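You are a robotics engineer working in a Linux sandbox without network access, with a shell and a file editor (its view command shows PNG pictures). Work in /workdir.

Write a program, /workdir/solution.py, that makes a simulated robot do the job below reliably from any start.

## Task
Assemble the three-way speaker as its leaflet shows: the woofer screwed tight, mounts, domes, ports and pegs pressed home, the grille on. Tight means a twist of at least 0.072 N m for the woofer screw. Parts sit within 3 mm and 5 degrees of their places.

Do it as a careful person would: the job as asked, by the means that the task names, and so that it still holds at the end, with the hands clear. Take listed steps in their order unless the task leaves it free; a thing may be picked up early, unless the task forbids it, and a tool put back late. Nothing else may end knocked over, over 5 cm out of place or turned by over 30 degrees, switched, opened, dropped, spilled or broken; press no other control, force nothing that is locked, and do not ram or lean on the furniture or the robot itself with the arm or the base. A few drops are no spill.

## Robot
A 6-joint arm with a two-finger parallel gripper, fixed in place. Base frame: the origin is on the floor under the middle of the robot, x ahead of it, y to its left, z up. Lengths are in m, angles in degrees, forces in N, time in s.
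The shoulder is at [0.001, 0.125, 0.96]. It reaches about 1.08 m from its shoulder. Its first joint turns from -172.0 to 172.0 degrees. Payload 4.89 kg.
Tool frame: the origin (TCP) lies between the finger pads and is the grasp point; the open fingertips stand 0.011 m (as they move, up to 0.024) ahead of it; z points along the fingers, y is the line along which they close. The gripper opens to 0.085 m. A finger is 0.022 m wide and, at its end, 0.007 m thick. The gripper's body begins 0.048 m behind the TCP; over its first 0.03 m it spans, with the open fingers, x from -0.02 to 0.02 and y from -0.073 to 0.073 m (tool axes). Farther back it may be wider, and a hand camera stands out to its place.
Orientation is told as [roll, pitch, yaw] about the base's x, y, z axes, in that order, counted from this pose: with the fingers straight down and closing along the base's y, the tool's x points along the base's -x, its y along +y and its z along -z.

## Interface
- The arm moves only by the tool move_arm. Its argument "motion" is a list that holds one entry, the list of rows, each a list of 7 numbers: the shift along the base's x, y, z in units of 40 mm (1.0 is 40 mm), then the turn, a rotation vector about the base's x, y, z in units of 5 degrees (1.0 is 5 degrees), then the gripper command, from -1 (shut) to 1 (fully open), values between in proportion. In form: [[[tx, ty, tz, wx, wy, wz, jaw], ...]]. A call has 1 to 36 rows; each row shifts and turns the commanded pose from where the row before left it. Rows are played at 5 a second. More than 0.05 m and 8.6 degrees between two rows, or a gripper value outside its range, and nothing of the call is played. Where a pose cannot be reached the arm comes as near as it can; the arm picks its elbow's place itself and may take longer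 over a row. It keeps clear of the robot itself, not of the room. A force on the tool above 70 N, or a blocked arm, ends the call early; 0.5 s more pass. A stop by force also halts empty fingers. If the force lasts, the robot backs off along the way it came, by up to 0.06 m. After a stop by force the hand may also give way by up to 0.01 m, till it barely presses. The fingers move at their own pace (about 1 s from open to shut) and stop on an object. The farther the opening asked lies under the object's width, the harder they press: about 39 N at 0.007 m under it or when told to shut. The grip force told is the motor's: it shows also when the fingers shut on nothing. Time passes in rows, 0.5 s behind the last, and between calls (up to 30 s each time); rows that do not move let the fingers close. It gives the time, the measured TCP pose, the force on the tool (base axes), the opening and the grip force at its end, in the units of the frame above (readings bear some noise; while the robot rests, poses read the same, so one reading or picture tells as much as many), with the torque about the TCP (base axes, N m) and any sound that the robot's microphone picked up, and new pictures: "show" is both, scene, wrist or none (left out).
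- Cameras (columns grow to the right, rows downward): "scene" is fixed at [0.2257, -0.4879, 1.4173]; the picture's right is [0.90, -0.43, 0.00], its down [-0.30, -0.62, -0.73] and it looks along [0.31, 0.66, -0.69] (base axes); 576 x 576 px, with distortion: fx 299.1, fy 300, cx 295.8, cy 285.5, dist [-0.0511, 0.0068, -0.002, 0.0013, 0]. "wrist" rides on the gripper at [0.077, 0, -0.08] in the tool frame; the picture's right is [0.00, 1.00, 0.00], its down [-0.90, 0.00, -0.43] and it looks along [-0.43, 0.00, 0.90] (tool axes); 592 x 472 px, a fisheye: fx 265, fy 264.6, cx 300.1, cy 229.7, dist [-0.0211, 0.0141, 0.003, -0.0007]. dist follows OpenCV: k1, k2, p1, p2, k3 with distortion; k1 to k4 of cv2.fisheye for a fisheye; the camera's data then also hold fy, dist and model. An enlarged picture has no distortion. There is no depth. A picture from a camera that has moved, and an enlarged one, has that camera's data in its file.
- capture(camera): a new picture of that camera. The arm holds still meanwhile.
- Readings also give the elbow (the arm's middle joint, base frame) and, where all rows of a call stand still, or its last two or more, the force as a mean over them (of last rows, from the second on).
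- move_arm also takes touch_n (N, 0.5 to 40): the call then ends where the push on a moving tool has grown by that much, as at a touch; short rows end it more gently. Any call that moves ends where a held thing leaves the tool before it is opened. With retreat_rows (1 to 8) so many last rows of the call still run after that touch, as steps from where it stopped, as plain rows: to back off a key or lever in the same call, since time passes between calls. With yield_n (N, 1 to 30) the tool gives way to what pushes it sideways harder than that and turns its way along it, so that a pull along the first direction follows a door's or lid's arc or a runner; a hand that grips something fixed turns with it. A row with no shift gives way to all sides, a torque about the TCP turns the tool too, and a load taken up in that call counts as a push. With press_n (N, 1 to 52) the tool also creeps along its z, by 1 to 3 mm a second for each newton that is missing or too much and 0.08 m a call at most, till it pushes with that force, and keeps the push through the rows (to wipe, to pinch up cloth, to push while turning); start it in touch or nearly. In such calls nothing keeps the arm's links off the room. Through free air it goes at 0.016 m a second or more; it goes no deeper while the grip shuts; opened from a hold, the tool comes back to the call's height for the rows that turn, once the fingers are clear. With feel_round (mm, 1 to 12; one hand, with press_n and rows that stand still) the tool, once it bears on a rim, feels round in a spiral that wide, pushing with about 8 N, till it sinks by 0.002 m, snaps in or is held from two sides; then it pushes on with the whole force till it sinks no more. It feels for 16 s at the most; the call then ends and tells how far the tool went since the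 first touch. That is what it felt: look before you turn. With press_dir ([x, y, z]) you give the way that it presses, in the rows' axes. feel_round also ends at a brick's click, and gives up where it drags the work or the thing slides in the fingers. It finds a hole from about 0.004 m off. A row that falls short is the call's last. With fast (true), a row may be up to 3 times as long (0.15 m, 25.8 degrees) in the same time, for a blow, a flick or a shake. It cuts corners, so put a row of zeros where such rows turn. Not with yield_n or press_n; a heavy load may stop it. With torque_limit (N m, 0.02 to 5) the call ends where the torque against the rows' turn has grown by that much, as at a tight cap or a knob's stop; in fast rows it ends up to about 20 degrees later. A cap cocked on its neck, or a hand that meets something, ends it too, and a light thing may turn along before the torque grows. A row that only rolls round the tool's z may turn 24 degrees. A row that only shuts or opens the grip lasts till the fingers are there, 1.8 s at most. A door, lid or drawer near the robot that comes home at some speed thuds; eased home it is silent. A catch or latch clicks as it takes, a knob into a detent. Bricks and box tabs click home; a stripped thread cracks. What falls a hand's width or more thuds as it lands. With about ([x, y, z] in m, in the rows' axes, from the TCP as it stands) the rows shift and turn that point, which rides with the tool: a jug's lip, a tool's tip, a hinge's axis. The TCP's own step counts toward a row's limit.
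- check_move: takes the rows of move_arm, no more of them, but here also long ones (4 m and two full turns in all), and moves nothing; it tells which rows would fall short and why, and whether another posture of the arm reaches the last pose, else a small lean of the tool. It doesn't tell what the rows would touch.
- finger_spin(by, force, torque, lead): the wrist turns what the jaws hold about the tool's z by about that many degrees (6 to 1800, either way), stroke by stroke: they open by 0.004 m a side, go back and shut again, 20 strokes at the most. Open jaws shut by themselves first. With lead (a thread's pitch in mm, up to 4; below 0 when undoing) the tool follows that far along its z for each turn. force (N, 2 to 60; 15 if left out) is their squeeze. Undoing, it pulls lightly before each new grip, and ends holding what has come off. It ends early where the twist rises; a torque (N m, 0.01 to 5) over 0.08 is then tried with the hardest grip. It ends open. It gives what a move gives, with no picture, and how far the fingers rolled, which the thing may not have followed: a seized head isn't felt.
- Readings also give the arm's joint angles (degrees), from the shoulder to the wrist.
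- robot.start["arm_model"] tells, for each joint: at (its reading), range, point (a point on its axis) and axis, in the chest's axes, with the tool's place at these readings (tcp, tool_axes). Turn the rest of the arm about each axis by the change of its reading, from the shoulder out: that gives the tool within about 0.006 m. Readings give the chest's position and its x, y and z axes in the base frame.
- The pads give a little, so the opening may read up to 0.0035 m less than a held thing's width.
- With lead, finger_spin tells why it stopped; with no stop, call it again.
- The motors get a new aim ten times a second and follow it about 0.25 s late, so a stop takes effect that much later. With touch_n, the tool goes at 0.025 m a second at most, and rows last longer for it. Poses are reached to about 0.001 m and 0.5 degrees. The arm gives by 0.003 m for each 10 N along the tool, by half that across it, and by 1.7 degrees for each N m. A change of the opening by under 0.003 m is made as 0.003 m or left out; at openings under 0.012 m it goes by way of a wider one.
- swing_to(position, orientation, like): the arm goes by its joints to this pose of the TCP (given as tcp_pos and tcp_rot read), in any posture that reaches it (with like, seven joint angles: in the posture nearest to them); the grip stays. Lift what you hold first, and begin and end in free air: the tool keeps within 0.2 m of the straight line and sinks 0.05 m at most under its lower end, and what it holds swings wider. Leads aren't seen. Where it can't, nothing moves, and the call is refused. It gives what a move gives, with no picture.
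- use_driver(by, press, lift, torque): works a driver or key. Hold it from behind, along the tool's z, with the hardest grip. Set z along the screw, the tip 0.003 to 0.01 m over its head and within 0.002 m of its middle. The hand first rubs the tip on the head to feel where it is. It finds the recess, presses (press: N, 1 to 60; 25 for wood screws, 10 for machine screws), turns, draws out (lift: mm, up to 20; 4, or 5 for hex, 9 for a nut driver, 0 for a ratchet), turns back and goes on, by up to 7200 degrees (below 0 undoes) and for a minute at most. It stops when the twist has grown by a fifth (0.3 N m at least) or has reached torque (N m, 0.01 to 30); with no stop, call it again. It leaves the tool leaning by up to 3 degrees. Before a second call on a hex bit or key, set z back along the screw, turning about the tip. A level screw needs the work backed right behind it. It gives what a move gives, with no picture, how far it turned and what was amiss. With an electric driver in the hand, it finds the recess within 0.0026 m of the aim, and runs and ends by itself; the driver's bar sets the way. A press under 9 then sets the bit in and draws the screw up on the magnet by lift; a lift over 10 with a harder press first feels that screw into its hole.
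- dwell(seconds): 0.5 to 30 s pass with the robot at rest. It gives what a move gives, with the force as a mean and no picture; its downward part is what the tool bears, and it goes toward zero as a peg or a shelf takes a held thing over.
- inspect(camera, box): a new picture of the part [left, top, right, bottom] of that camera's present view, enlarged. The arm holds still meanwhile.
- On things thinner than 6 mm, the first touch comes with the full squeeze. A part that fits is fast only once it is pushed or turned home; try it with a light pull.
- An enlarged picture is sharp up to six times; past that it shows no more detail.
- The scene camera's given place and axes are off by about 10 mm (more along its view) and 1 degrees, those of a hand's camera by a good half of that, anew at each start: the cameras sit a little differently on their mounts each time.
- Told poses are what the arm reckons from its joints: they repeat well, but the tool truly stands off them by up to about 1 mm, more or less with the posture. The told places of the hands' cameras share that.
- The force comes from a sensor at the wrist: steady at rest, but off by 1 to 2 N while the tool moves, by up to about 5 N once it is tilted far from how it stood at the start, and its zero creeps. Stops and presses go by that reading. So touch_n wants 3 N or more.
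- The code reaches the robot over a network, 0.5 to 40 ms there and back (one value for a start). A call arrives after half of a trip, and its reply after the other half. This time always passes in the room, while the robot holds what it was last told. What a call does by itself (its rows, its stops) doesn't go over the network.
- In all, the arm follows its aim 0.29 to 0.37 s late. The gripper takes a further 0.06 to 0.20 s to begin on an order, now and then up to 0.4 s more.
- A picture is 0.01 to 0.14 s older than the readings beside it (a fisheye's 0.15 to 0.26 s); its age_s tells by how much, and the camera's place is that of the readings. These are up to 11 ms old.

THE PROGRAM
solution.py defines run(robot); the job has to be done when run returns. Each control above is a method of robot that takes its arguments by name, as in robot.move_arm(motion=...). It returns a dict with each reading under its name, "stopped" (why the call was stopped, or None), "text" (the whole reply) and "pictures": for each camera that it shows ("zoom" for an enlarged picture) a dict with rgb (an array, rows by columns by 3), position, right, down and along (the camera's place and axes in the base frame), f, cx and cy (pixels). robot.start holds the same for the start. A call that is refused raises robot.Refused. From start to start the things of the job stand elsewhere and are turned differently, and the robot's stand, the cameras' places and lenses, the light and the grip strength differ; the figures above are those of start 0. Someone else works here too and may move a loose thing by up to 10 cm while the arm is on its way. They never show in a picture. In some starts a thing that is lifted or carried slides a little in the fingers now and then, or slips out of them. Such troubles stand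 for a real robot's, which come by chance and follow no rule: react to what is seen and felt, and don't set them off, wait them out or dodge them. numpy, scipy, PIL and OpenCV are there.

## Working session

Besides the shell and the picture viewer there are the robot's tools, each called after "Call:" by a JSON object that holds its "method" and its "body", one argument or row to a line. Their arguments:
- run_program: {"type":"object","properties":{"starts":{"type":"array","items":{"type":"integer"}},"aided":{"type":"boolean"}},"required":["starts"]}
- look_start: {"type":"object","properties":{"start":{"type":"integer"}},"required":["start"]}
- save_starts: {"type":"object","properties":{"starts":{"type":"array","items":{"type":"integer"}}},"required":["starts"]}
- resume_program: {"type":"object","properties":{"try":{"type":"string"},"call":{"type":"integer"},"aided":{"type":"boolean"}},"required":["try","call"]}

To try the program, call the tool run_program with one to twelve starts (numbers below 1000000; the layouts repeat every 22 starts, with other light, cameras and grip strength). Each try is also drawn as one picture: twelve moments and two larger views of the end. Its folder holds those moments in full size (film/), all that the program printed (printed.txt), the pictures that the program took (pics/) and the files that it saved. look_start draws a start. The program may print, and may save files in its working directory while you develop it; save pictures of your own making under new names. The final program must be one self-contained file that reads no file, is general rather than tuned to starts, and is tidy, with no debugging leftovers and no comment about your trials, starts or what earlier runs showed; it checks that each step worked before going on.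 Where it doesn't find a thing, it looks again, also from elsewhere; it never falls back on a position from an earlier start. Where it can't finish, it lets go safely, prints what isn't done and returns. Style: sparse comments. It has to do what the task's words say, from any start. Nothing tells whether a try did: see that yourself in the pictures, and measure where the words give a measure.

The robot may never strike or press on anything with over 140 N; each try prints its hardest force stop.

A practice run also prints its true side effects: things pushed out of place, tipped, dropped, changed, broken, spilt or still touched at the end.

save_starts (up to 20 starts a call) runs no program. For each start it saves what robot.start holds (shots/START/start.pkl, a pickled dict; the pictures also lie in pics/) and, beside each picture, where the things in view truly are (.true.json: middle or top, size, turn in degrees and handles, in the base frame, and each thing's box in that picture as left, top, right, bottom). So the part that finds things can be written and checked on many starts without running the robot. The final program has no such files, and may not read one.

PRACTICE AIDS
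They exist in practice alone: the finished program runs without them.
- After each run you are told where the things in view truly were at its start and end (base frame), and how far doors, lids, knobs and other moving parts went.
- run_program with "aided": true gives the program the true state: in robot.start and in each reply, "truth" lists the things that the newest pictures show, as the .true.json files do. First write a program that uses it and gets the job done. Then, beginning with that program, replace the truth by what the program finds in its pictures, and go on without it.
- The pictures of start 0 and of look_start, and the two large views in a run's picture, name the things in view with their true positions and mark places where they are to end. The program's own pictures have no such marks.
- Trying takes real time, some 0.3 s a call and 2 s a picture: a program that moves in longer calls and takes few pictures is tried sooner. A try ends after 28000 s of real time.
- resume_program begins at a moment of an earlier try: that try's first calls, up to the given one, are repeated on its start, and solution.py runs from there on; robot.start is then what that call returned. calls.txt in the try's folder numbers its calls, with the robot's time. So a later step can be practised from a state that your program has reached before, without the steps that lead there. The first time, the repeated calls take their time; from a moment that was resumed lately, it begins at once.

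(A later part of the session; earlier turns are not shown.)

```bash
cd /workdir && cat > show_truth.py <<'E'
import json,pickle,sys
for s in range(11,22):
    d=pickle.load(open(f'shots/{s}/start.pkl','rb'))
    th={}
    for c in('scene','wrist'):
        for t in json.load(open(f'shots/{s}/pics/000_{c}.true.json'))['things']:
            th[(t['name'],tuple(t.get('centre',[0])))]=t
    print('== start',s,'tcp',d['tcp_pos'],'scene',d['pictures']['scene']['position'],d['pictures']['scene']['along'])
    for k,t in th.items():
        if 'size' not in t: print('   ',t); continue
        if t['name'] in('three-way cabinet','square woofer','slatted grille','bass port','grille peg','midrange mount','dome midrange','tweeter mount','dome tweeter','woofer screw'):
            print('   %s'%t['name'][:10],t['centre'],int(t['yaw']),t['tilt'],end=';')
        else: print('\n   %-18s'%t['name'],t['centre'],t['size'],t['yaw'],t['tilt'],t['foot_top_z'])
    print()
E
python3 show_truth.py
```

```text
== start 11 tcp [0.5119, 0.3734, 1.0788] scene [ 0.2243 -0.4901  1.4194] [ 0.2845  0.6535 -0.7015]
   three-way  [0.591, 0.479, 0.758] -37 0;   square woo [0.863, 0.382, 0.753] 64 0;   slatted gr [0.368, 0.715, 0.725] -32 0;   midrange m [0.507, 0.326, 0.74] 81 0;   dome midra [0.667, 0.265, 0.739] -148 0;   tweeter mo [0.317, 0.433, 0.735] -175 0;   dome tweet [0.528, 0.175, 0.734] 163 0;   bass port [0.427, 0.295, 0.736] 52 84;   bass port [0.666, 0.069, 0.736] -95 84;   grille peg [0.396, 0.351, 0.727] -160 90;   grille peg [0.145, 0.661, 0.727] 44 90;   grille peg [0.399, 0.807, 0.727] -56 90;   grille peg [0.507, 0.717, 0.737] 45 90;
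   screw block        [0.612, 0.202, 0.73] [0.14, 0.036, 0.02] -45.0 0 [0.72, 0.74]

   electric cross screwdriver [0.818, 0.162, 0.879] [0.042, 0.042, 0.134] 30.0 0 [0.812, 0.946]

== start 12 tcp [0.4375, 0.2931, 1.0638] scene [ 0.4062 -0.4876  1.4239] [ 0.4057  0.8186 -0.4066]
   three-way  [0.696, 0.428, 0.758] 56 0;   square woo [0.92, 0.297, 0.753] -128 0;   slatted gr [0.543, 0.674, 0.725] -47 0;   midrange m [0.451, 0.335, 0.74] 141 0;   dome midra [0.76, 0.25, 0.739] -2 0;   tweeter mo [0.513, 0.285, 0.735] 78 0;   dome tweet [0.833, 0.067, 0.734] 117 0;   bass port [0.733, 0.158, 0.736] 127 84;   bass port [0.69, 0.025, 0.736] -92 84;   grille peg [0.226, 0.506, 0.727] 100 90;   grille peg [0.441, 0.516, 0.727] -141 90;   grille peg [0.527, 0.738, 0.737] -9 90;   grille peg [0.355, 0.369, 0.727] -128 90;
   peg block          [0.343, 0.555, 0.73] [0.17, 0.036, 0.02] -45.0 0 [0.72, 0.74]

== start 13 tcp [0.3859, 0.3226, 1.0248] scene [0.4011 0.4991 1.4149] [ 0.0723 -0.0622 -0.9954]
   three-way  [0.672, 0.389, 0.758] -45 0;   square woo [0.915, 0.255, 0.753] 6 0;   slatted gr [0.454, 0.671, 0.725] -53 0;   woofer scr [0.514, 0.228, 0.723] -158 81;   midrange m [0.459, 0.34, 0.74] 164 0;   dome midra [0.832, 0.183, 0.739] 44 0;   tweeter mo [0.728, 0.514, 0.735] 135 0;   dome tweet [0.63, 0.102, 0.734] -32 0;   bass port [0.565, 0.277, 0.736] -69 84;   bass port [0.664, 0.051, 0.736] -129 84;   grille peg [0.309, 0.656, 0.727] -169 90;   grille peg [0.541, 0.662, 0.736] -109 84;   grille peg [0.584, 0.589, 0.736] -50 59;   grille peg [0.513, 0.6, 0.736] -119 98;
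   peg block          [0.353, 0.467, 0.73] [0.17, 0.036, 0.02] -45.0 0 [0.72, 0.74]

== start 14 tcp [0.5985, 0.0025, 0.9869] scene [0.2273 0.4956 1.4176] [ 0.4828 -0.2911 -0.8259]
   three-way  [0.742, 0.318, 0.758] -45 0;   square woo [0.991, 0.256, 0.753] 123 0;   slatted gr [0.504, 0.542, 0.725] -50 0;   woofer scr [0.684, 0.071, 0.723] -85 81;   woofer scr [0.759, 0.141, 0.723] -178 81;   woofer scr [0.503, 0.226, 0.723] 154 81;   midrange m [0.589, 0.268, 0.74] -8 0;   dome midra [0.899, -0.082, 0.739] -50 0;   tweeter mo [0.799, 0.095, 0.735] 37 0;   dome tweet [0.771, -0.037, 0.734] -134 0;   bass port [0.895, 0.128, 0.736] -53 84;   bass port [0.64, 0.152, 0.736] 5 84;   grille peg [0.384, 0.307, 0.727] 178 90;   grille peg [0.519, 0.38, 0.727] -165 90;   grille peg [0.374, 0.337, 0.727] -133 90;   grille peg [0.606, 0.396, 0.727] 119 90;
== start 15 tcp [0.2972, 0.521, 1.0661] scene [ 0.2232 -0.6358  1.4261] [ 0.2122  0.9424 -0.2584]
   three-way  [0.672, 0.389, 0.758] -45 0;   square woo [0.915, 0.314, 0.753] 67 0;   slatted gr [0.46, 0.661, 0.725] -35 0;   midrange m [0.386, 0.383, 0.74] -10 0;   dome midra [0.623, 0.239, 0.739] 23 0;   tweeter mo [0.514, 0.313, 0.735] 15 0;   dome tweet [0.885, 0.033, 0.734] -116 0;   bass port [0.737, 0.175, 0.736] 138 84;   bass port [0.845, 0.132, 0.736] -12 84;   grille peg [0.518, 0.738, 0.73] 55 103;   grille peg [0.472, 0.62, 0.727] 56 90;   grille peg [0.258, 0.616, 0.727] -125 90;   grille peg [0.539, 0.542, 0.737] 111 90;
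   peg block          [0.323, 0.529, 0.73] [0.17, 0.036, 0.02] -68.0 0 [0.72, 0.74]

   black terminal nut [0.205, 0.743, 0.73] [0.024, 0.024, 0.02] -45.0 0 [0.72, 0.74]

   red terminal nut   [0.252, 0.801, 0.73] [0.024, 0.024, 0.02] -45.0 0 [0.72, 0.74]

== start 16 tcp [0.447, -0.3638, 1.0295] scene [ 0.2232 -0.502   1.4154] [ 0.2157 -0.1343 -0.9672]
   three-way  [0.495, -0.566, 0.758] -135 0;   square woo [0.411, -0.795, 0.753] 27 0;   slatted gr [0.804, -0.41, 0.725] -158 0;   woofer scr [0.277, -0.61, 0.723] -143 81;   woofer scr [0.487, -0.424, 0.723] 65 81;   woofer scr [0.325, -0.639, 0.723] 171 81;   woofer scr [0.336, -0.857, 0.723] -66 81;   midrange m [0.647, -0.613, 0.74] -106 0;   dome midra [0.285, -0.744, 0.739] 6 0;   tweeter mo [0.438, -0.389, 0.735] -33 0;   dome tweet [0.061, -0.698, 0.734] 117 0;   bass port [0.305, -0.487, 0.736] 71 84;   bass port [0.387, -0.506, 0.736] -126 84;   grille peg [0.732, -0.496, 0.736] 14 84;   grille peg [0.736, -0.4, 0.736] -163 85;   grille peg [0.836, -0.363, 0.727] 109 90;
== start 17 tcp [0.6463, 0.0037, 1.0747] scene [ 0.2248 -0.4909  1.4189] [ 0.3204  0.6    -0.733 ]
   three-way  [0.767, 0.325, 0.758] 135 0;   square woo [0.985, 0.236, 0.753] -54 0;   slatted gr [0.528, 0.599, 0.725] -34 0;   woofer scr [0.588, 0.155, 0.723] -53 81;   midrange m [0.516, 0.286, 0.74] 73 0;   dome midra [0.953, 0.113, 0.739] -135 0;   tweeter mo [0.608, 0.258, 0.735] 134 0;   dome tweet [0.749, -0.013, 0.734] -41 0;   bass port [0.665, 0.099, 0.736] -49 84;   bass port [0.922, -0.071, 0.736] -96 84;   grille peg [0.543, 0.626, 0.737] -65 90;   grille peg [0.524, 0.182, 0.727] 145 90;   grille peg [0.701, 0.569, 0.727] -19 90;   grille peg [0.348, 0.54, 0.727] 27 90;
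   screw block        [0.788, 0.025, 0.73] [0.14, 0.036, 0.02] -45.0 0 [0.72, 0.74]

   electric cross screwdriver [1.018, 0.01, 0.879] [0.042, 0.042, 0.134] 44.0 0 [0.812, 0.946]

== start 18 tcp [0.2801, 0.3904, 1.0484] scene [0.2271 0.6463 1.4172] [ 0.4718 -0.2442 -0.8472]
   three-way  [0.778, 0.354, 0.758] -45 0;   square woo [1.041, 0.283, 0.753] -26 0;   slatted gr [0.555, 0.576, 0.725] -45 0;   midrange m [0.56, 0.312, 0.74] 79 0;   dome midra [0.797, -0.013, 0.739] -123 0;   tweeter mo [0.913, 0.414, 0.735] -147 0;   dome tweet [0.921, 0.169, 0.734] -87 0;   bass port [0.735, 0.195, 0.736] 66 84;   bass port [0.664, 0.162, 0.736] 41 84;   grille peg [0.577, 0.403, 0.727] -31 90;   grille peg [0.645, 0.263, 0.727] 34 90;   grille peg [0.723, 0.534, 0.727] 127 90;   grille peg [0.777, 0.534, 0.727] -170 90;
   peg block          [0.46, 0.431, 0.73] [0.17, 0.036, 0.02] -45.0 0 [0.72, 0.74]

   black terminal nut [0.311, 0.707, 0.73] [0.024, 0.024, 0.02] -45.0 0 [0.72, 0.74]

== start 19 tcp [0.5204, 0.2082, 1.0081] scene [0.0536 0.4985 1.4155] [ 0.2423 -0.0985 -0.9652]
   three-way  [0.363, 0.648, 0.758] 2 0;   square woo [0.598, 0.721, 0.753] 19 0;   slatted gr [0.011, 0.739, 0.725] 23 0;   woofer scr [0.471, 0.445, 0.723] 14 81;   woofer scr [0.286, 0.528, 0.723] -131 81;   woofer scr [0.532, 0.554, 0.723] 128 81;   midrange m [0.206, 0.413, 0.74] -84 0;   dome midra [0.765, 0.522, 0.739] -132 0;   tweeter mo [0.156, 0.565, 0.735] 90 0;   dome tweet [0.325, 0.468, 0.734] 98 0;   bass port [0.494, 0.788, 0.736] -44 84;   bass port [0.644, 0.587, 0.736] -165 84;   grille peg [0.144, 0.689, 0.73] -75 102;   grille peg [0.052, 0.805, 0.737] -91 90;   grille peg [0.238, 0.789, 0.727] -124 90;   grille peg [-0.005, 0.748, 0.737] -97 90;
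== start 20 tcp [0.1628, -0.4085, 1.0635] scene [ 0.2259 -0.4967  1.4165] [ 0.3895  0.2184 -0.8947]
   three-way  [0.636, -0.354, 0.758] -135 0;   square woo [0.515, -0.523, 0.753] -134 0;   slatted gr [0.877, -0.088, 0.725] -127 0;   midrange m [0.594, -0.16, 0.74] 130 0;   dome midra [0.44, -0.447, 0.739] -108 0;   tweeter mo [0.558, -0.255, 0.735] -128 0;   dome tweet [0.249, -0.593, 0.734] -42 0;   bass port [0.472, -0.298, 0.736] -180 84;   bass port [0.399, -0.281, 0.736] 50 84;   grille peg [0.876, 0.005, 0.735] -118 96;   grille peg [0.812, -0.15, 0.737] -21 90;   grille peg [0.922, -0.034, 0.727] -36 90;   grille peg [0.739, 0.06, 0.727] 154 90;
   electric cross screwdriver [0.418, -0.624, 0.879] [0.042, 0.042, 0.134] -39.0 0 [0.812, 0.946]

   screw block        [0.343, -0.4, 0.73] [0.14, 0.036, 0.02] -135.0 0 [0.72, 0.74]
    {'name': 'way bar (green end pushed in: it drives in; red: o', 'centre': [0.415, -0.628, 0.828], 'moves': 'slides', 'axis': [-0.63, -0.78, -0.01], 'now': 0.005, 'shut_open': [-0.005, 0.005]}

== start 21 tcp [0.5692, -0.1634, 1.0847] scene [0.406  0.6419 1.4187] [ 0.3968 -0.5346 -0.7461]
   three-way  [0.8, 0.1, 0.758] -90 0;   square woo [0.836, -0.116, 0.753] -171 0;   slatted gr [0.792, 0.463, 0.725] -112 0;   midrange m [0.649, 0.208, 0.74] 170 0;   dome midra [0.614, 0.036, 0.739] -159 0;   tweeter mo [0.621, 0.122, 0.735] -65 0;   dome tweet [0.682, -0.188, 0.734] -82 0;   bass port [0.561, -0.075, 0.736] -30 84;   bass port [0.947, -0.11, 0.736] -42 84;   grille peg [0.583, 0.394, 0.727] 137 90;   grille peg [0.566, 0.343, 0.727] -98 90;   grille peg [0.911, 0.215, 0.727] 69 90;   grille peg [0.769, 0.382, 0.737] -177 99;
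   electric cross screwdriver [0.672, -0.308, 0.879] [0.042, 0.042, 0.134] 2.0 0 [0.812, 0.946]

   cross screwdriver  [0.755, -0.304, 0.821] [0.032, 0.028, 0.19] 2.0 1 [0.726, 0.916]

   screw block        [0.625, -0.14, 0.73] [0.14, 0.036, 0.02] -90.0 0 [0.72, 0.74]
```

View /workdir/v/scenes0.png

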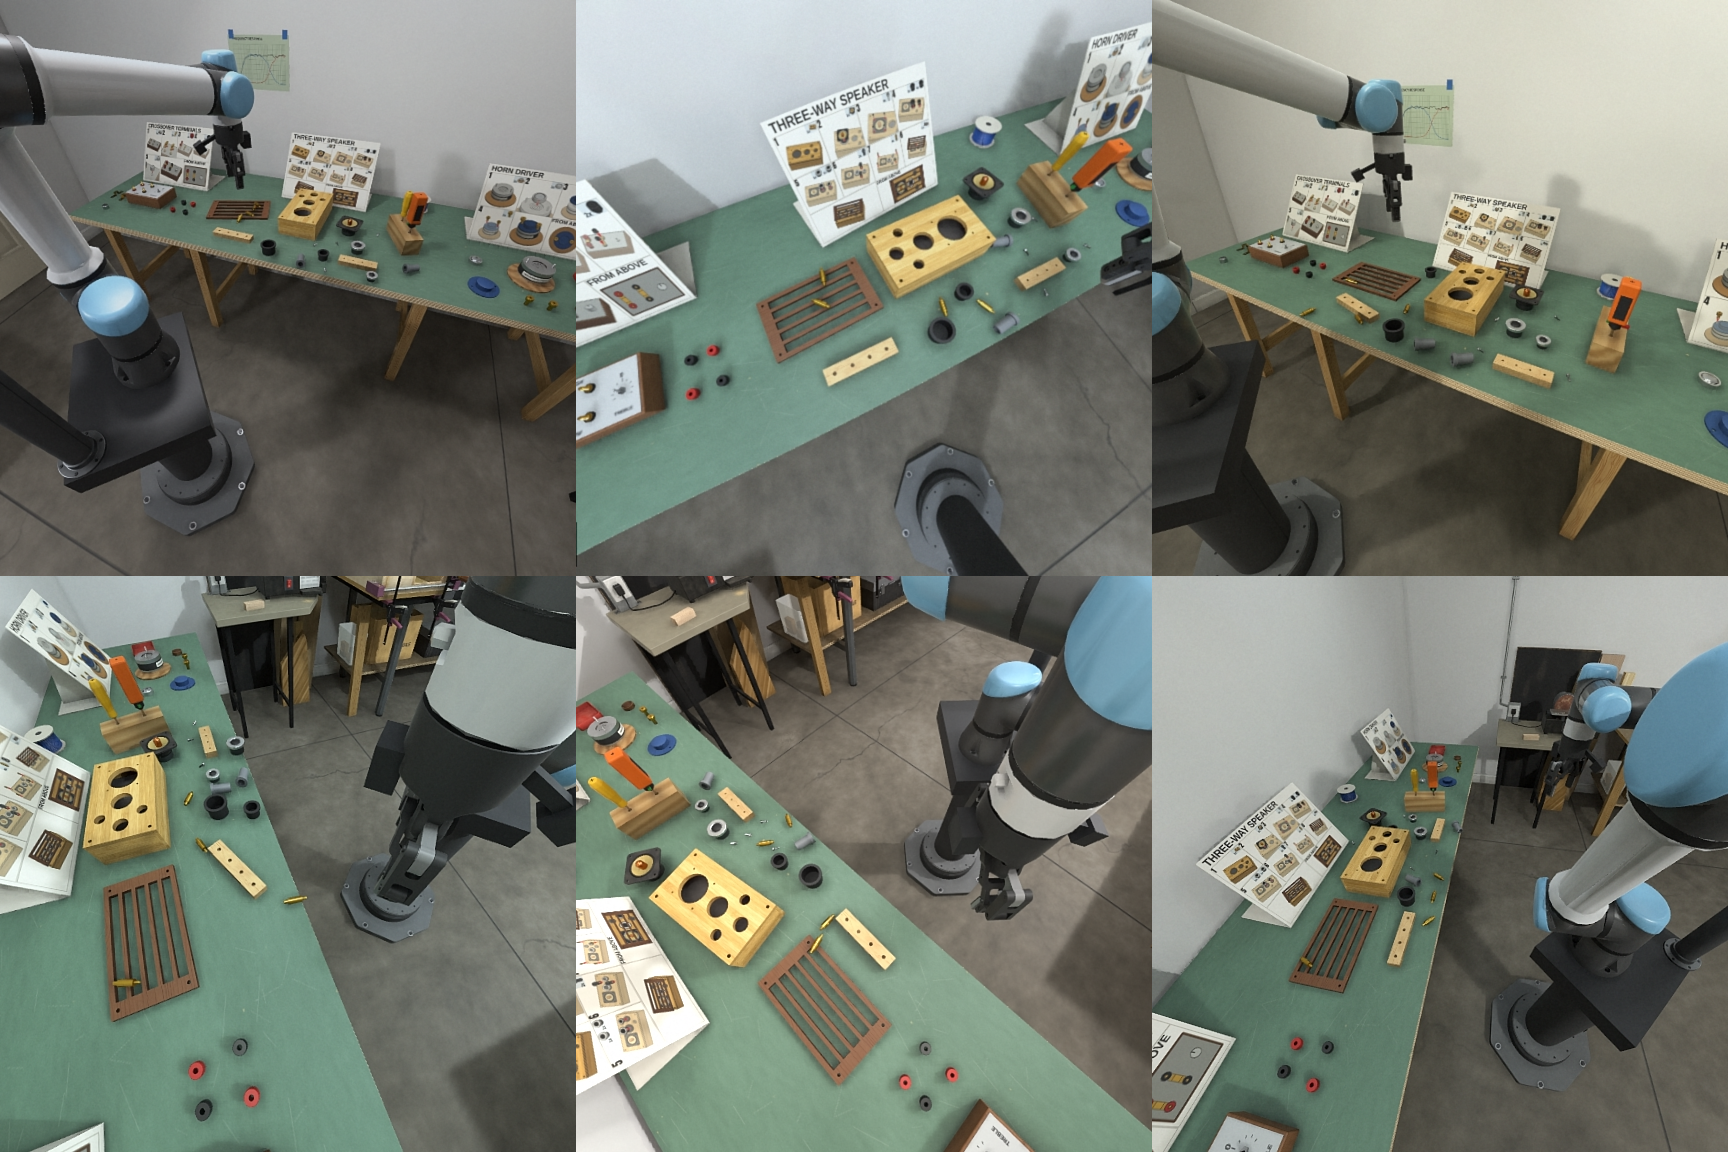

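```bash
cd /workdir && cat > solution.py <<'E'
import numpy as np, cv2
def run(robot):
    for i,b in enumerate([[180,55,375,250],[185,100,275,190],[255,70,345,160],[200,150,290,240],[275,140,365,230],[430,115,560,245],[280,190,430,310],[170,250,320,370],[330,270,450,350],[390,150,480,240],[420,230,520,310]]):
        r=robot.inspect(camera='scene',box=b)
        print(r['text'])
        p=r['pictures']['zoom']
        print({a:(b if a!='rgb' else b.shape) for a,b in p.items()})
E
```

```text
(no output)
```

Call:
{"method": "run_program", "body": {
  "starts": [1],
  "aided": true
}}

```text
start 1: the program ran to its end; ended at 0 s after 11 calls; force stops 0; side effects: none; picture: runs/003_start1/film.png
truly, at the start (base frame, m): three-way cabinet middle [0.752, 0.473, 0.758], turned 137.0 degrees; square woofer middle [1.019, 0.371, 0.753], turned 147.0 degrees; slatted grille middle [0.511, 0.683, 0.725], turned -41.0 degrees; midrange mount middle [0.548, 0.387, 0.74], turned 99.0 degrees; dome midrange middle [0.946, 0.244, 0.739], turned -128.0 degrees; tweeter mount middle [0.663, 0.355, 0.735], turned -49.0 degrees; dome tweeter middle [0.875, 0.086, 0.734], turned -113.0 degrees; bass port middle [0.619, 0.242, 0.736], turned 142.0 degrees; bass port middle [0.848, 0.285, 0.736], turned 117.0 degrees; grille peg middle [0.516, 0.679, 0.737], turned -155.0 degrees; grille peg middle [0.584, 0.704, 0.737], turned -146.0 degrees; grille peg middle [0.615, 0.392, 0.727], turned -149.0 degrees; grille peg middle [0.651, 0.291, 0.727], turned 68.0 degrees; screw block middle [0.788, 0.166, 0.73], turned -45.0 degrees
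truly, at the end (base frame, m): three-way cabinet middle [0.752, 0.473, 0.758], turned 137.0 degrees; square woofer middle [1.019, 0.371, 0.753], turned 147.0 degrees; slatted grille middle [0.511, 0.683, 0.725], turned -41.0 degrees; woofer screw middle [0.977, 0.188, 0.723], turned -41.0 degrees; woofer screw middle [0.85, 0.202, 0.723], turned -73.0 degrees; woofer screw middle [0.935, 0.03, 0.723], turned -42.0 degrees; woofer screw middle [0.745, 0.143, 0.723], turned -42.0 degrees; midrange mount middle [0.548, 0.387, 0.74], turned 99.0 degrees; dome midrange middle [0.946, 0.244, 0.739], turned -128.0 degrees; tweeter mount middle [0.663, 0.355, 0.735], turned -49.0 degrees; dome tweeter middle [0.875, 0.086, 0.734], turned -113.0 degrees; bass port middle [0.619, 0.242, 0.736], turned 142.0 degrees; bass port middle [0.848, 0.285, 0.736], turned 117.0 degrees; grille peg middle [0.516, 0.679, 0.737], turned -155.0 degrees; grille peg middle [0.584, 0.704, 0.737], turned -146.0 degrees; grille peg middle [0.615, 0.392, 0.727], turned -149.0 degrees
), 'f': 1316.1, 'cx': 263.9, 'cy': 1326.5, 'age_s': 0.11, 'rgb': (576, 576, 3)}
6.19 times; it has an f, cx and cy of its own
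{'position': array([0.4052, 0.5019, 1.256 ]), 'right': array([ 0.3364, -0.9417,  0.    ]), 'down': array([-0.8762, -0.3129, -0.3666]), 'along': array([ 0.3453,  0.1233, -0.9304]), 'f': 1376.0, 'cx': 610.9, 'cy': 857.0, 'age_s': 0.117, 'rgb': (576, 576, 3)}
6.22 times; it has an f, cx and cy of its own
{'position': array([0.4052, 0.5019, 1.256 ]), 'right': array([ 0.3364, -0.9417,  0.    ]), 'down': array([-0.8762, -0.3129, -0.3666]), 'along': array([ 0.3453,  0.1233, -0.9304]), 'f': 1381.5, 'cx': 134.7, 'cy': 920.6, 'age_s': 0.09, 'rgb': (576, 576, 3)}
3.88 times; it has an f, cx and cy of its own
{'position': array([0.4052, 0.5019, 1.256 ]), 'right': array([ 0.3364, -0.9417,  0.    ]), 'down': array([-0.8762, -0.3129, -0.3666]), 'along': array([ 0.3453,  0.1233, -0.9304]), 'f': 861.6, 'cx': -529.3, 'cy': 721.4, 'age_s': 0.12, 'rgb': (576, 576, 3)}
3.76 times; it has an f, cx and cy of its own
{'position': array([0.4052, 0.5019, 1.256 ]), 'right': array([ 0.3364, -0.9417,  0.    ]), 'down': array([-0.8762, -0.3129, -0.3666]), 'along': array([ 0.3453,  0.1233, -0.9304]), 'f': 834.7, 'cx': 60.1, 'cy': 423.5, 'age_s': 0.103, 'rgb': (576, 576, 3)}
3.75 times; it has an f, cx and cy of its own
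{'position': array([0.4052, 0.5019, 1.256 ]), 'right': array([ 0.3364, -0.9417,  0.    ]), 'down': array([-0.8762, -0.3129, -0.3666]), 'along': array([ 0.3453,  0.1233, -0.9304]), 'f': 832.2, 'cx': 484.5, 'cy': 192.7, 'age_s': 0.11, 'rgb': (576, 576, 3)}
4.64 times; it has an f, cx and cy of its own
{'position': array([0.4052, 0.5019, 1.256 ]), 'right': array([ 0.3364, -0.9417,  0.    ]), 'down': array([-0.8762, -0.3129, -0.3666]), 'along': array([ 0.3453,  0.1233, -0.9304]), 'f': 1031.0, 'cx': -159.1, 'cy': 170.0, 'age_s': 0.117, 'rgb': (576, 576, 3)}
5.91 times; it has an f, cx and cy of its own
{'position': array([0.4052, 0.5019, 1.256 ]), 'right': array([ 0.3364, -0.9417,  0.    ]), 'down': array([-0.8762, -0.3129, -0.3666]), 'along': array([ 0.3453,  0.1233, -0.9304]), 'f': 1312.4, 'cx': -561.4, 'cy': 838.9, 'age_s': 0.09, 'rgb': (576, 576, 3)}
5.28 times; it has an f, cx and cy of its own
{'position': array([0.4052, 0.5019, 1.256 ]), 'right': array([ 0.3364, -0.9417,  0.    ]), 'down': array([-0.8762, -0.3129, -0.3666]), 'along': array([ 0.3453,  0.1233, -0.9304]), 'f': 1173.8, 'cx': -665.1, 'cy': 370.9, 'age_s': 0.096, 'rgb': (576, 576, 3)}
```

```bash
cd /workdir && ls -R runs/003_start1 && cat runs/003_start1/calls.txt && head -c 1500 runs/003_start1/printed.txt
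```

```text
runs/003_start1:
calls.txt
film
film.png
pics
printed.txt
solution.py

runs/003_start1/film:
00_0s.png
01_0s.png
02_0s.png
03_0s.png
04_0s.png
05_0s.png
06_0s.png
07_0s.png
08_0s.png
09_0s.png
10_0s.png
11_0s.png

runs/003_start1/pics:
000_scene.json
000_scene.png
000_wrist.json
000_wrist.png
001_zoom.json
001_zoom.png
002_zoom.json
002_zoom.png
003_zoom.json
003_zoom.png
004_zoom.json
004_zoom.png
005_zoom.json
005_zoom.png
006_zoom.json
006_zoom.png
007_zoom.json
007_zoom.png
008_zoom.json
008_zoom.png
009_zoom.json
009_zoom.png
010_zoom.json
010_zoom.png
011_zoom.json
011_zoom.png
1 0.0 s inspect
2 0.1 s inspect
3 0.1 s inspect
4 0.1 s inspect
5 0.2 s inspect
6 0.2 s inspect
7 0.3 s inspect
8 0.3 s inspect
9 0.3 s inspect
10 0.4 s inspect
11 0.4 s inspect
2.77 times; it has an f, cx and cy of its own
{'position': array([0.4052, 0.5019, 1.256 ]), 'right': array([ 0.3364, -0.9417,  0.    ]), 'down': array([-0.8762, -0.3129, -0.3666]), 'along': array([ 0.3453,  0.1233, -0.9304]), 'f': 615.5, 'cx': 344.1, 'cy': 674.1, 'age_s': 0.097, 'rgb': (576, 576, 3)}
5.94 times; it has an f, cx and cy of its own
{'position': array([0.4052, 0.5019, 1.256 ]), 'right': array([ 0.3364, -0.9417,  0.    ]), 'down': array([-0.8762, -0.3129, -0.3666]), 'along': array([ 0.3453,  0.1233, -0.9304]), 'f': 1319.8, 'cx': 695.2, 'cy': 1145.3, 'age_s': 0.104, 'rgb': (576, 576, 3)}
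5.92 times; it has an f, cx and cy of its own
{'position': array([0.4052, 0.5019, 1.256 ]), 'right': array([ 0.3364, -0.9417,  0.    ]), 'down': array([-0.8762, -0.3129, -0.3666]), 'along': array([ 0.3453,  0.1233, -0.9304]), 'f': 1316.1, 'cx': 263.9, 'cy': 1326.5, 'age_s': 0.11, 'rgb': (576, 576, 3)}
6.19 times; it has an f, cx and cy of its own
{'position': array([0.4052, 0.5019, 1.256 ]), 'right': array([ 0.3364, -0.9417,  0.    ]), 'down': array([-0.8762, -0.3129, -0.3666]), 'along': array([ 0.3453,  0.1233, -0.9304]), 'f': 1376.0, 'cx': 610.9, 'cy': 857.0, 'age_s': 0.117, 'rgb': (576, 576, 3)}
6.22 times; it has an f, cx and cy of its own
{'position': array([0.4052, 0.5019, 1.256 ]), 'right': array([ 0.3364, -0.9417,  0.    ]), 'down': array([-0.8762, -0.3129, -0.3666]), 'along': array([ 0.3453,  0.1233, -0.9304]), 'f': 1381.5, 'cx': 134.7, 'cy': 920.6, 'age_s': 0.09, 'rgb': (
```

```bash
cd /workdir && cat > mont.py <<'E'
import sys,cv2,numpy as np
# usage: mont.py out cols size files...
out,cols,size=sys.argv[1],int(sys.argv[2]),int(sys.argv[3])
ims=[]
for f in sys.argv[4:]:
    im=cv2.imread(f)
    if im is None: continue
    s=size/max(im.shape[:2]); im=cv2.resize(im,None,fx=s,fy=s,interpolation=cv2.INTER_AREA if s<1 else cv2.INTER_CUBIC)
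    cv2.putText(im,f.split('/')[-1][:-4],(4,14),0,0.45,(255,0,255),1)
    ims.append(im)
H=max(i.shape[0] for i in ims);W=max(i.shape[1] for i in ims)
ims=[cv2.copyMakeBorder(i,0,H-i.shape[0],0,W-i.shape[1],0) for i in ims]
while len(ims)%cols: ims.append(np.zeros_like(ims[0]))
cv2.imwrite(out,np.vstack([np.hstack(ims[i:i+cols]) for i in range(0,len(ims),cols)]))
E
P=runs/003_start1/pics; python3 mont.py v/a.png 2 700 $P/00[2-5]_zoom.png;  python3 mont.py v/b.png 3 576 $P/00[6-9]_zoom.png $P/01?_zoom.png
```

```text
(no output)
```

View /workdir/v/a.png

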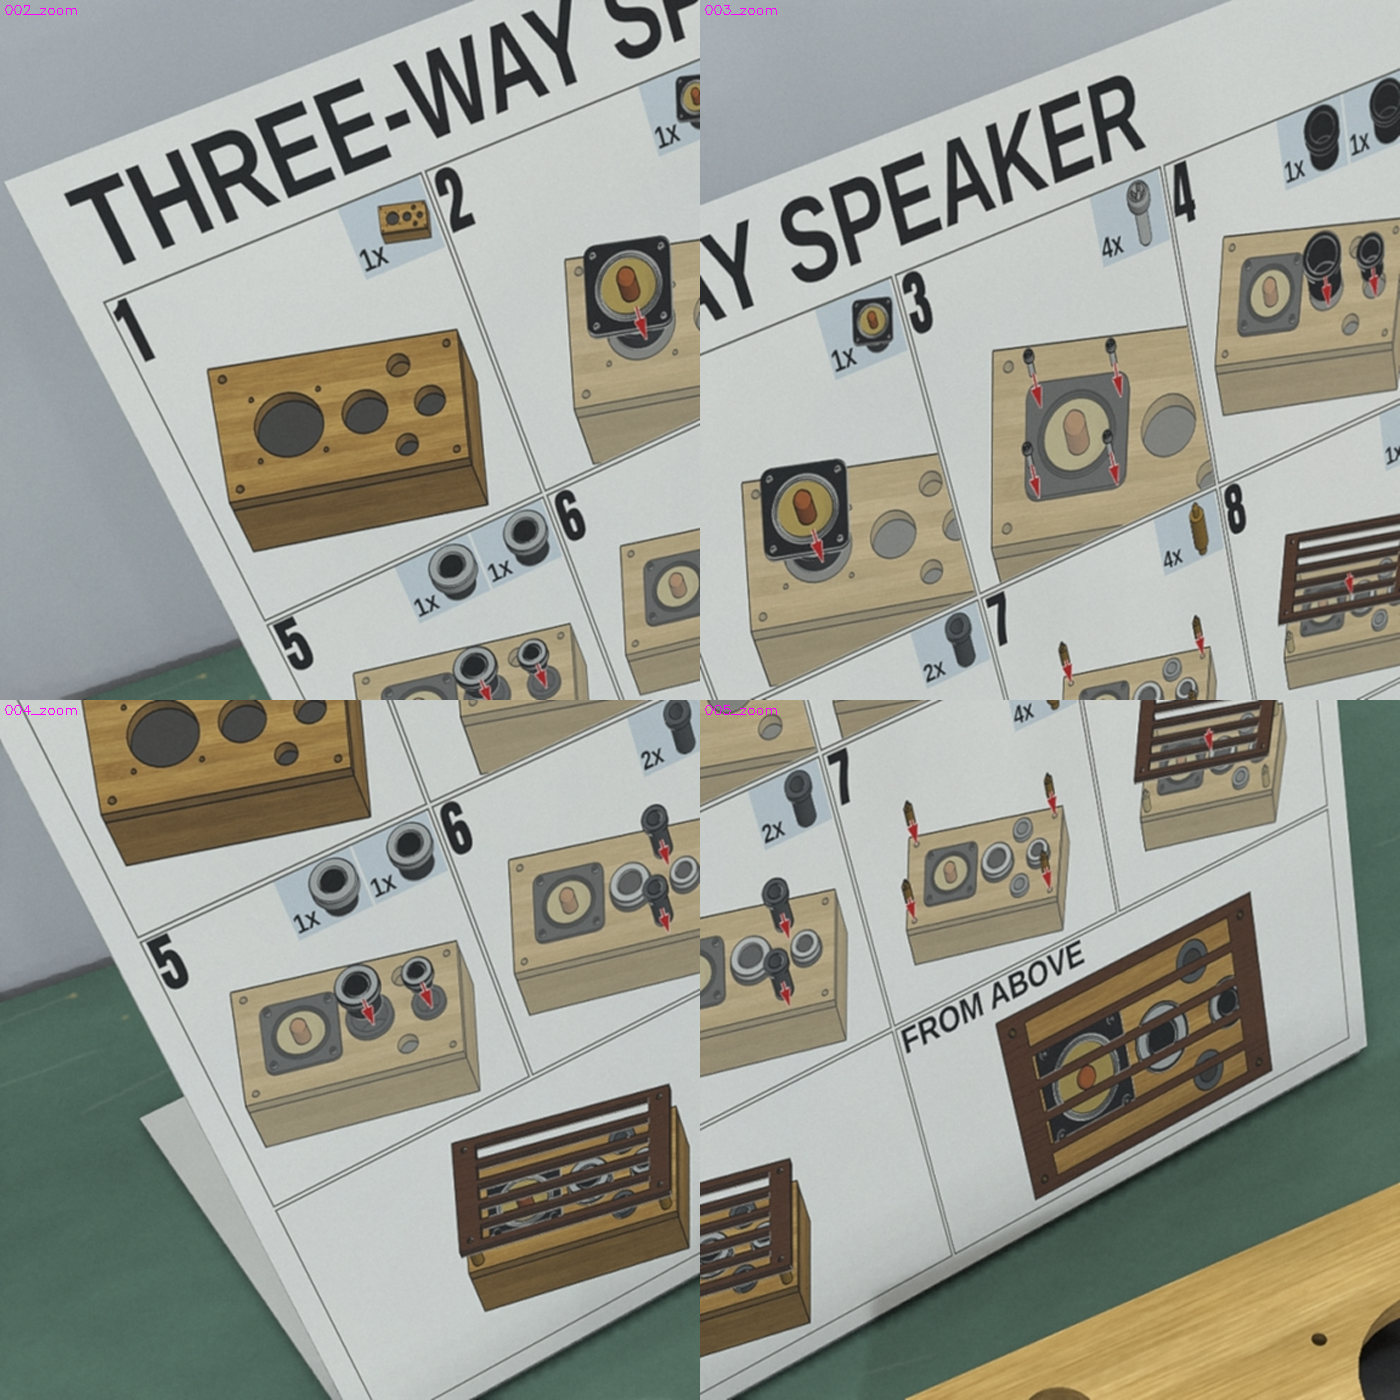

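View /workdir/v/b.png

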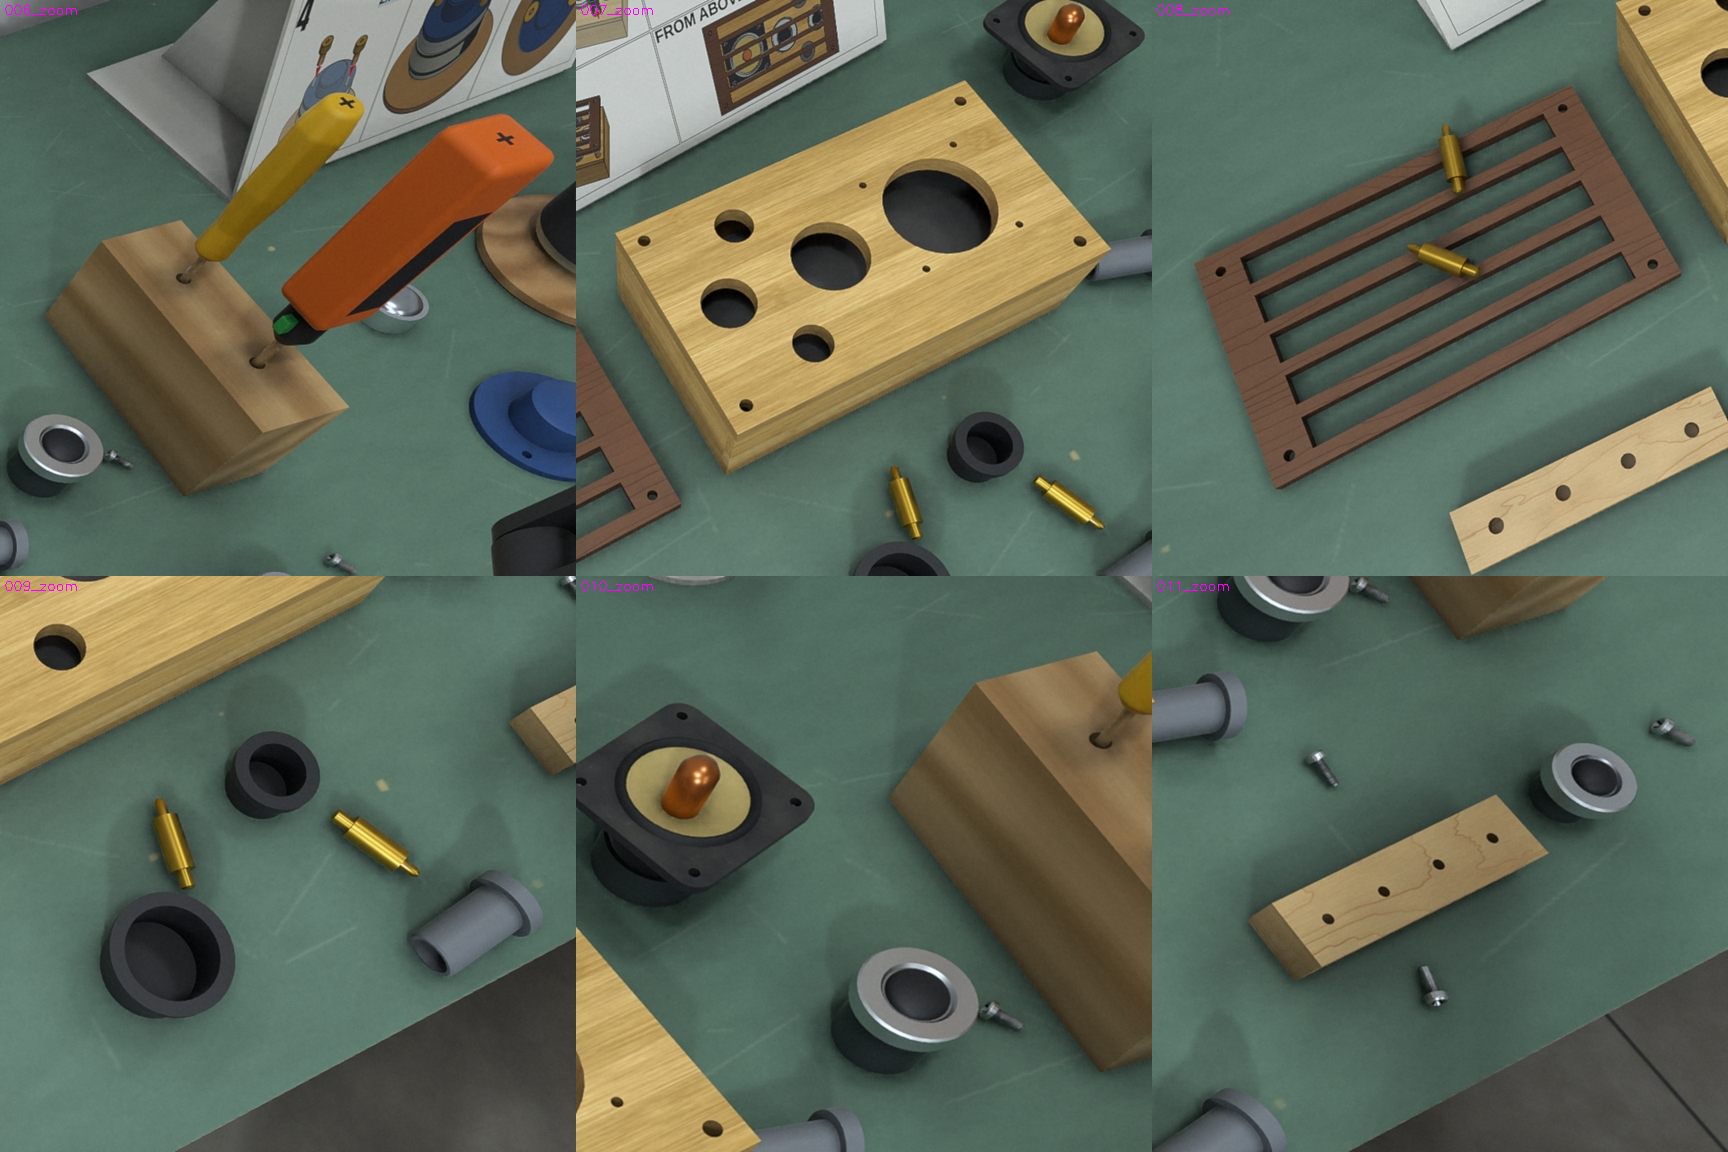

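View /workdir/runs/003_start1/film.png

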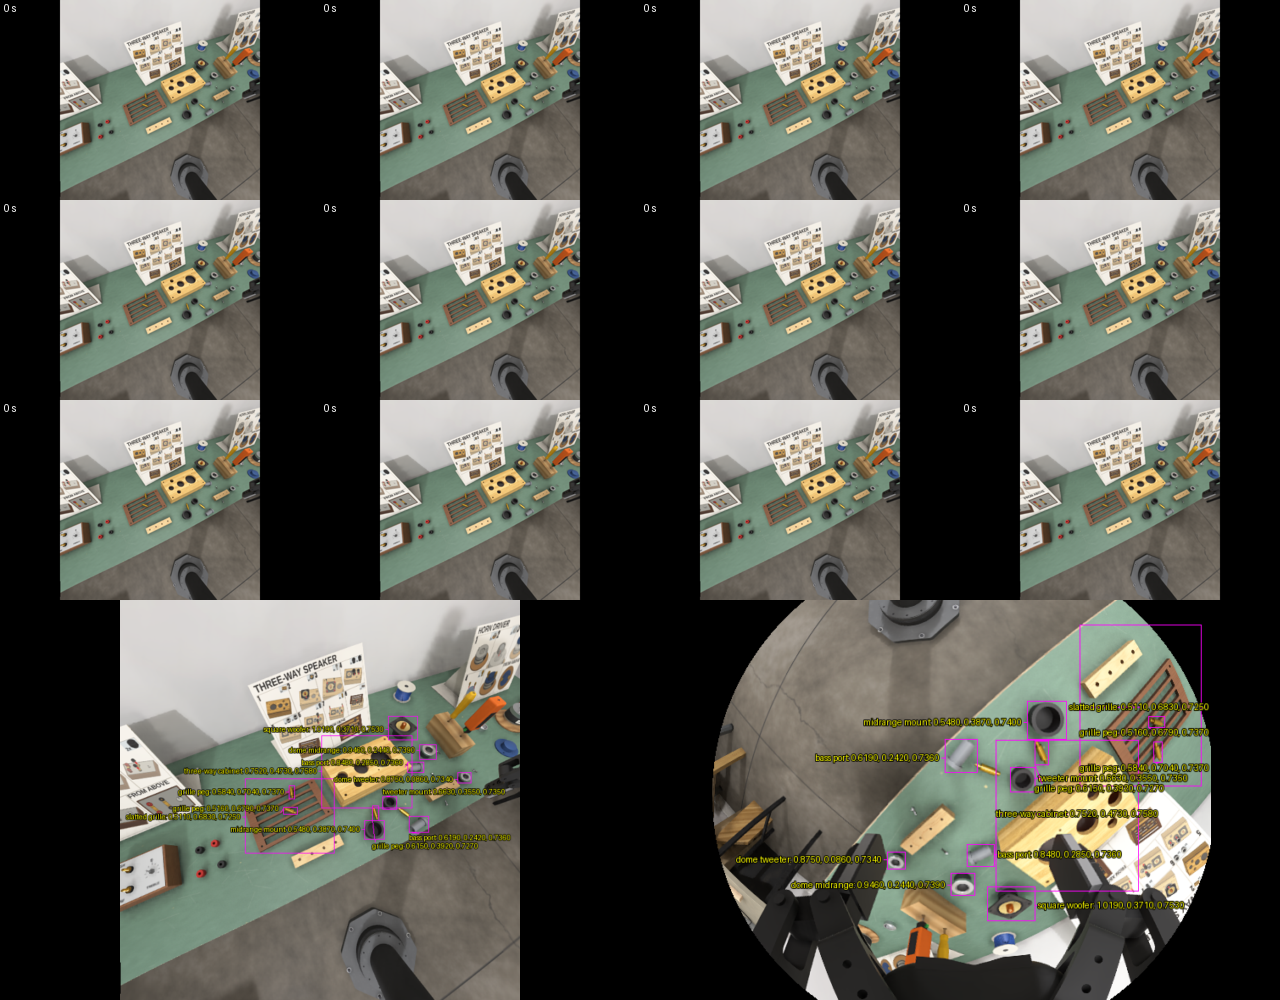

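```bash
cd /workdir && cat > t1.py <<'E'
import pickle,numpy as np
from scipy.spatial.transform import Rotation as Ro
np.set_printoptions(precision=4,suppress=True,linewidth=200)
R0=np.diag([-1.,1,-1])
for s in range(22):
    d=pickle.load(open(f'shots/{s}/start.pkl','rb'))
    R=Ro.from_euler('xyz',d['tcp_rot'],degrees=True).as_matrix()@R0
    w=d['pictures']['wrist']; sc=d['pictures']['scene']
    m=d['arm_model'];P=np.array(m['point']);A=np.array(m['axis']);n=A[1]
    pl=lambda v:np.linalg.norm(v-n*(v@n))
    print(s,R.T@(w['position']-d['tcp_pos']),R.T@w['along'],w['f'],w['cx'],w['cy'],w['rgb'].shape[:2],sc['f'],'|',P[0],'%.4f %.4f %.4f %.4f %.4f'%(pl(P[3]-P[1]),pl(P[4]-P[3]),(P[5]-P[0])@n,np.linalg.norm((P[6]-P[5])[:2]),P[5][2]-m['tcp'][2]))
E
python3 t1.py; python3 mont.py v/a.png 4 440 shots/{0,1,2,5,9,11,14,16,17,19,20,21}/pics/000_wrist.png; python3 mont.py v/b.png 4 440 shots/{7,11,12,13,14,15,16,17,18,19,20,21}/pics/000_scene.png
```

```text
0 [ 0.0769 -0.0009 -0.0793] [-0.431  -0.0001  0.9023] 265.0 300.1 229.7 (472, 592) 299.1 | [0.06 0.   0.  ] 0.4250 0.3920 0.1340 0.0999 0.2421
1 [ 0.0774  0.     -0.0794] [-0.4314 -0.0001  0.9022] 265.0 300.1 229.7 (472, 592) 222.2 | [0.06 0.   0.  ] 0.4250 0.3920 0.1341 0.1000 0.2420
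2 [ 0.0765 -0.0004 -0.0796] [-0.4311  0.0006  0.9023] 265.0 300.1 229.7 (472, 592) 298.4 | [0.06 0.   0.  ] 0.4250 0.3920 0.1340 0.1000 0.2422
3 [ 0.0764 -0.0006 -0.0791] [-0.4303 -0.0009  0.9027] 265.0 300.1 229.7 (472, 592) 253.0 | [0.06 0.   0.  ] 0.4250 0.3920 0.1340 0.1000 0.2420
4 [ 0.0769  0.0004 -0.0797] [-0.4308  0.002   0.9025] 265.0 300.1 229.7 (472, 592) 276.6 | [0.06 0.   0.  ] 0.4250 0.3920 0.1340 0.1001 0.2420
5 [ 0.0765  0.0006 -0.0798] [-0.43   -0.0002  0.9029] 265.0 300.1 229.7 (472, 592) 252.3 | [0.06 0.   0.  ] 0.4250 0.3919 0.1340 0.1000 0.2420
6 [ 0.0773 -0.0006 -0.0794] [-0.4309  0.0012  0.9024] 265.0 300.1 229.7 (472, 592) 286.3 | [0.06 0.   0.  ] 0.4250 0.3921 0.1340 0.0999 0.2420
7 [ 0.0773 -0.0004 -0.0793] [-0.4292  0.0005  0.9033] 265.0 300.1 229.7 (472, 592) 286.9 | [0.06 0.   0.  ] 0.4250 0.3920 0.1340 0.0998 0.2423
8 [ 0.0766  0.0004 -0.0793] [-0.4306  0.0001  0.9025] 265.0 300.1 229.7 (472, 592) 289.2 | [0.06 0.   0.  ] 0.4250 0.3919 0.1340 0.1000 0.2420
9 [ 0.0776 -0.0005 -0.0794] [-0.4297 -0.0019  0.903 ] 265.0 300.1 229.7 (472, 592) 266.6 | [0.06 0.   0.  ] 0.4250 0.3920 0.1340 0.1000 0.2421
10 [ 0.0767 -0.0007 -0.0795] [-0.4301  0.0009  0.9028] 265.0 300.1 229.7 (472, 592) 222.2 | [0.06 0.   0.  ] 0.4250 0.3920 0.1340 0.1000 0.2420
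11 [ 0.0774  0.0001 -0.0796] [-0.4295 -0.0014  0.903 ] 265.0 300.1 229.7 (472, 592) 265.0 | [0.06 0.   0.  ] 0.4250 0.3920 0.1340 0.1000 0.2421
12 [ 0.0776  0.0002 -0.0791] [-0.4314  0.0009  0.9021] 265.0 300.1 229.7 (472, 592) 273.4 | [0.06 0.   0.  ] 0.4250 0.3920 0.1340 0.1000 0.2421
13 [ 0.0796  0.0005 -0.0781] [-0.4292  0.      0.9032] 265.0 300.1 229.7 (472, 592) 250.2 | [0.06 0.   0.  ] 0.4250 0.3920 0.1340 0.1000 0.2421
14 [ 0.0765 -0.0004 -0.0792] [-0.4297  0.0008  0.903 ] 265.0 300.1 229.7 (472, 592) 265.6 | [0.06 0.   0.  ] 0.4250 0.3919 0.1340 0.1000 0.2420
15 [ 0.0765 -0.0002 -0.0792] [-0.4313  0.0011  0.9023] 265.0 300.1 229.7 (472, 592) 312.5 | [0.06 0.   0.  ] 0.4250 0.3921 0.1340 0.1002 0.2419
16 [ 0.0763  0.0002 -0.0794] [-0.4311  0.0006  0.9023] 265.0 300.1 229.7 (472, 592) 294.7 | [0.06 0.   0.  ] 0.4250 0.3920 0.1340 0.1001 0.2419
17 [ 0.0764  0.0003 -0.0799] [-0.4309 -0.0014  0.9024] 265.0 300.1 229.7 (472, 592) 247.9 | [0.06 0.   0.  ] 0.4249 0.3920 0.1340 0.1000 0.2421
18 [ 0.0763 -0.0003 -0.0792] [-0.4297  0.0017  0.903 ] 265.0 300.1 229.7 (472, 592) 267.8 | [0.06 0.   0.  ] 0.4250 0.3920 0.1340 0.1000 0.2421
19 [ 0.0766  0.0007 -0.0793] [-0.4321  0.0004  0.9018] 265.0 300.1 229.7 (472, 592) 222.2 | [0.06 0.   0.  ] 0.4250 0.3920 0.1340 0.1000 0.2420
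20 [ 0.0773  0.0002 -0.0796] [-0.4299  0.0006  0.9029] 265.0 300.1 229.7 (472, 592) 268.5 | [0.06 0.   0.  ] 0.4250 0.3919 0.1340 0.1000 0.2421
21 [ 0.0776  0.0001 -0.0794] [-0.4315  0.0004  0.9022] 265.0 300.1 229.7 (472, 592) 302.7 | [0.06 0.   0.  ] 0.4251 0.3919 0.1340 0.1001 0.2420
```

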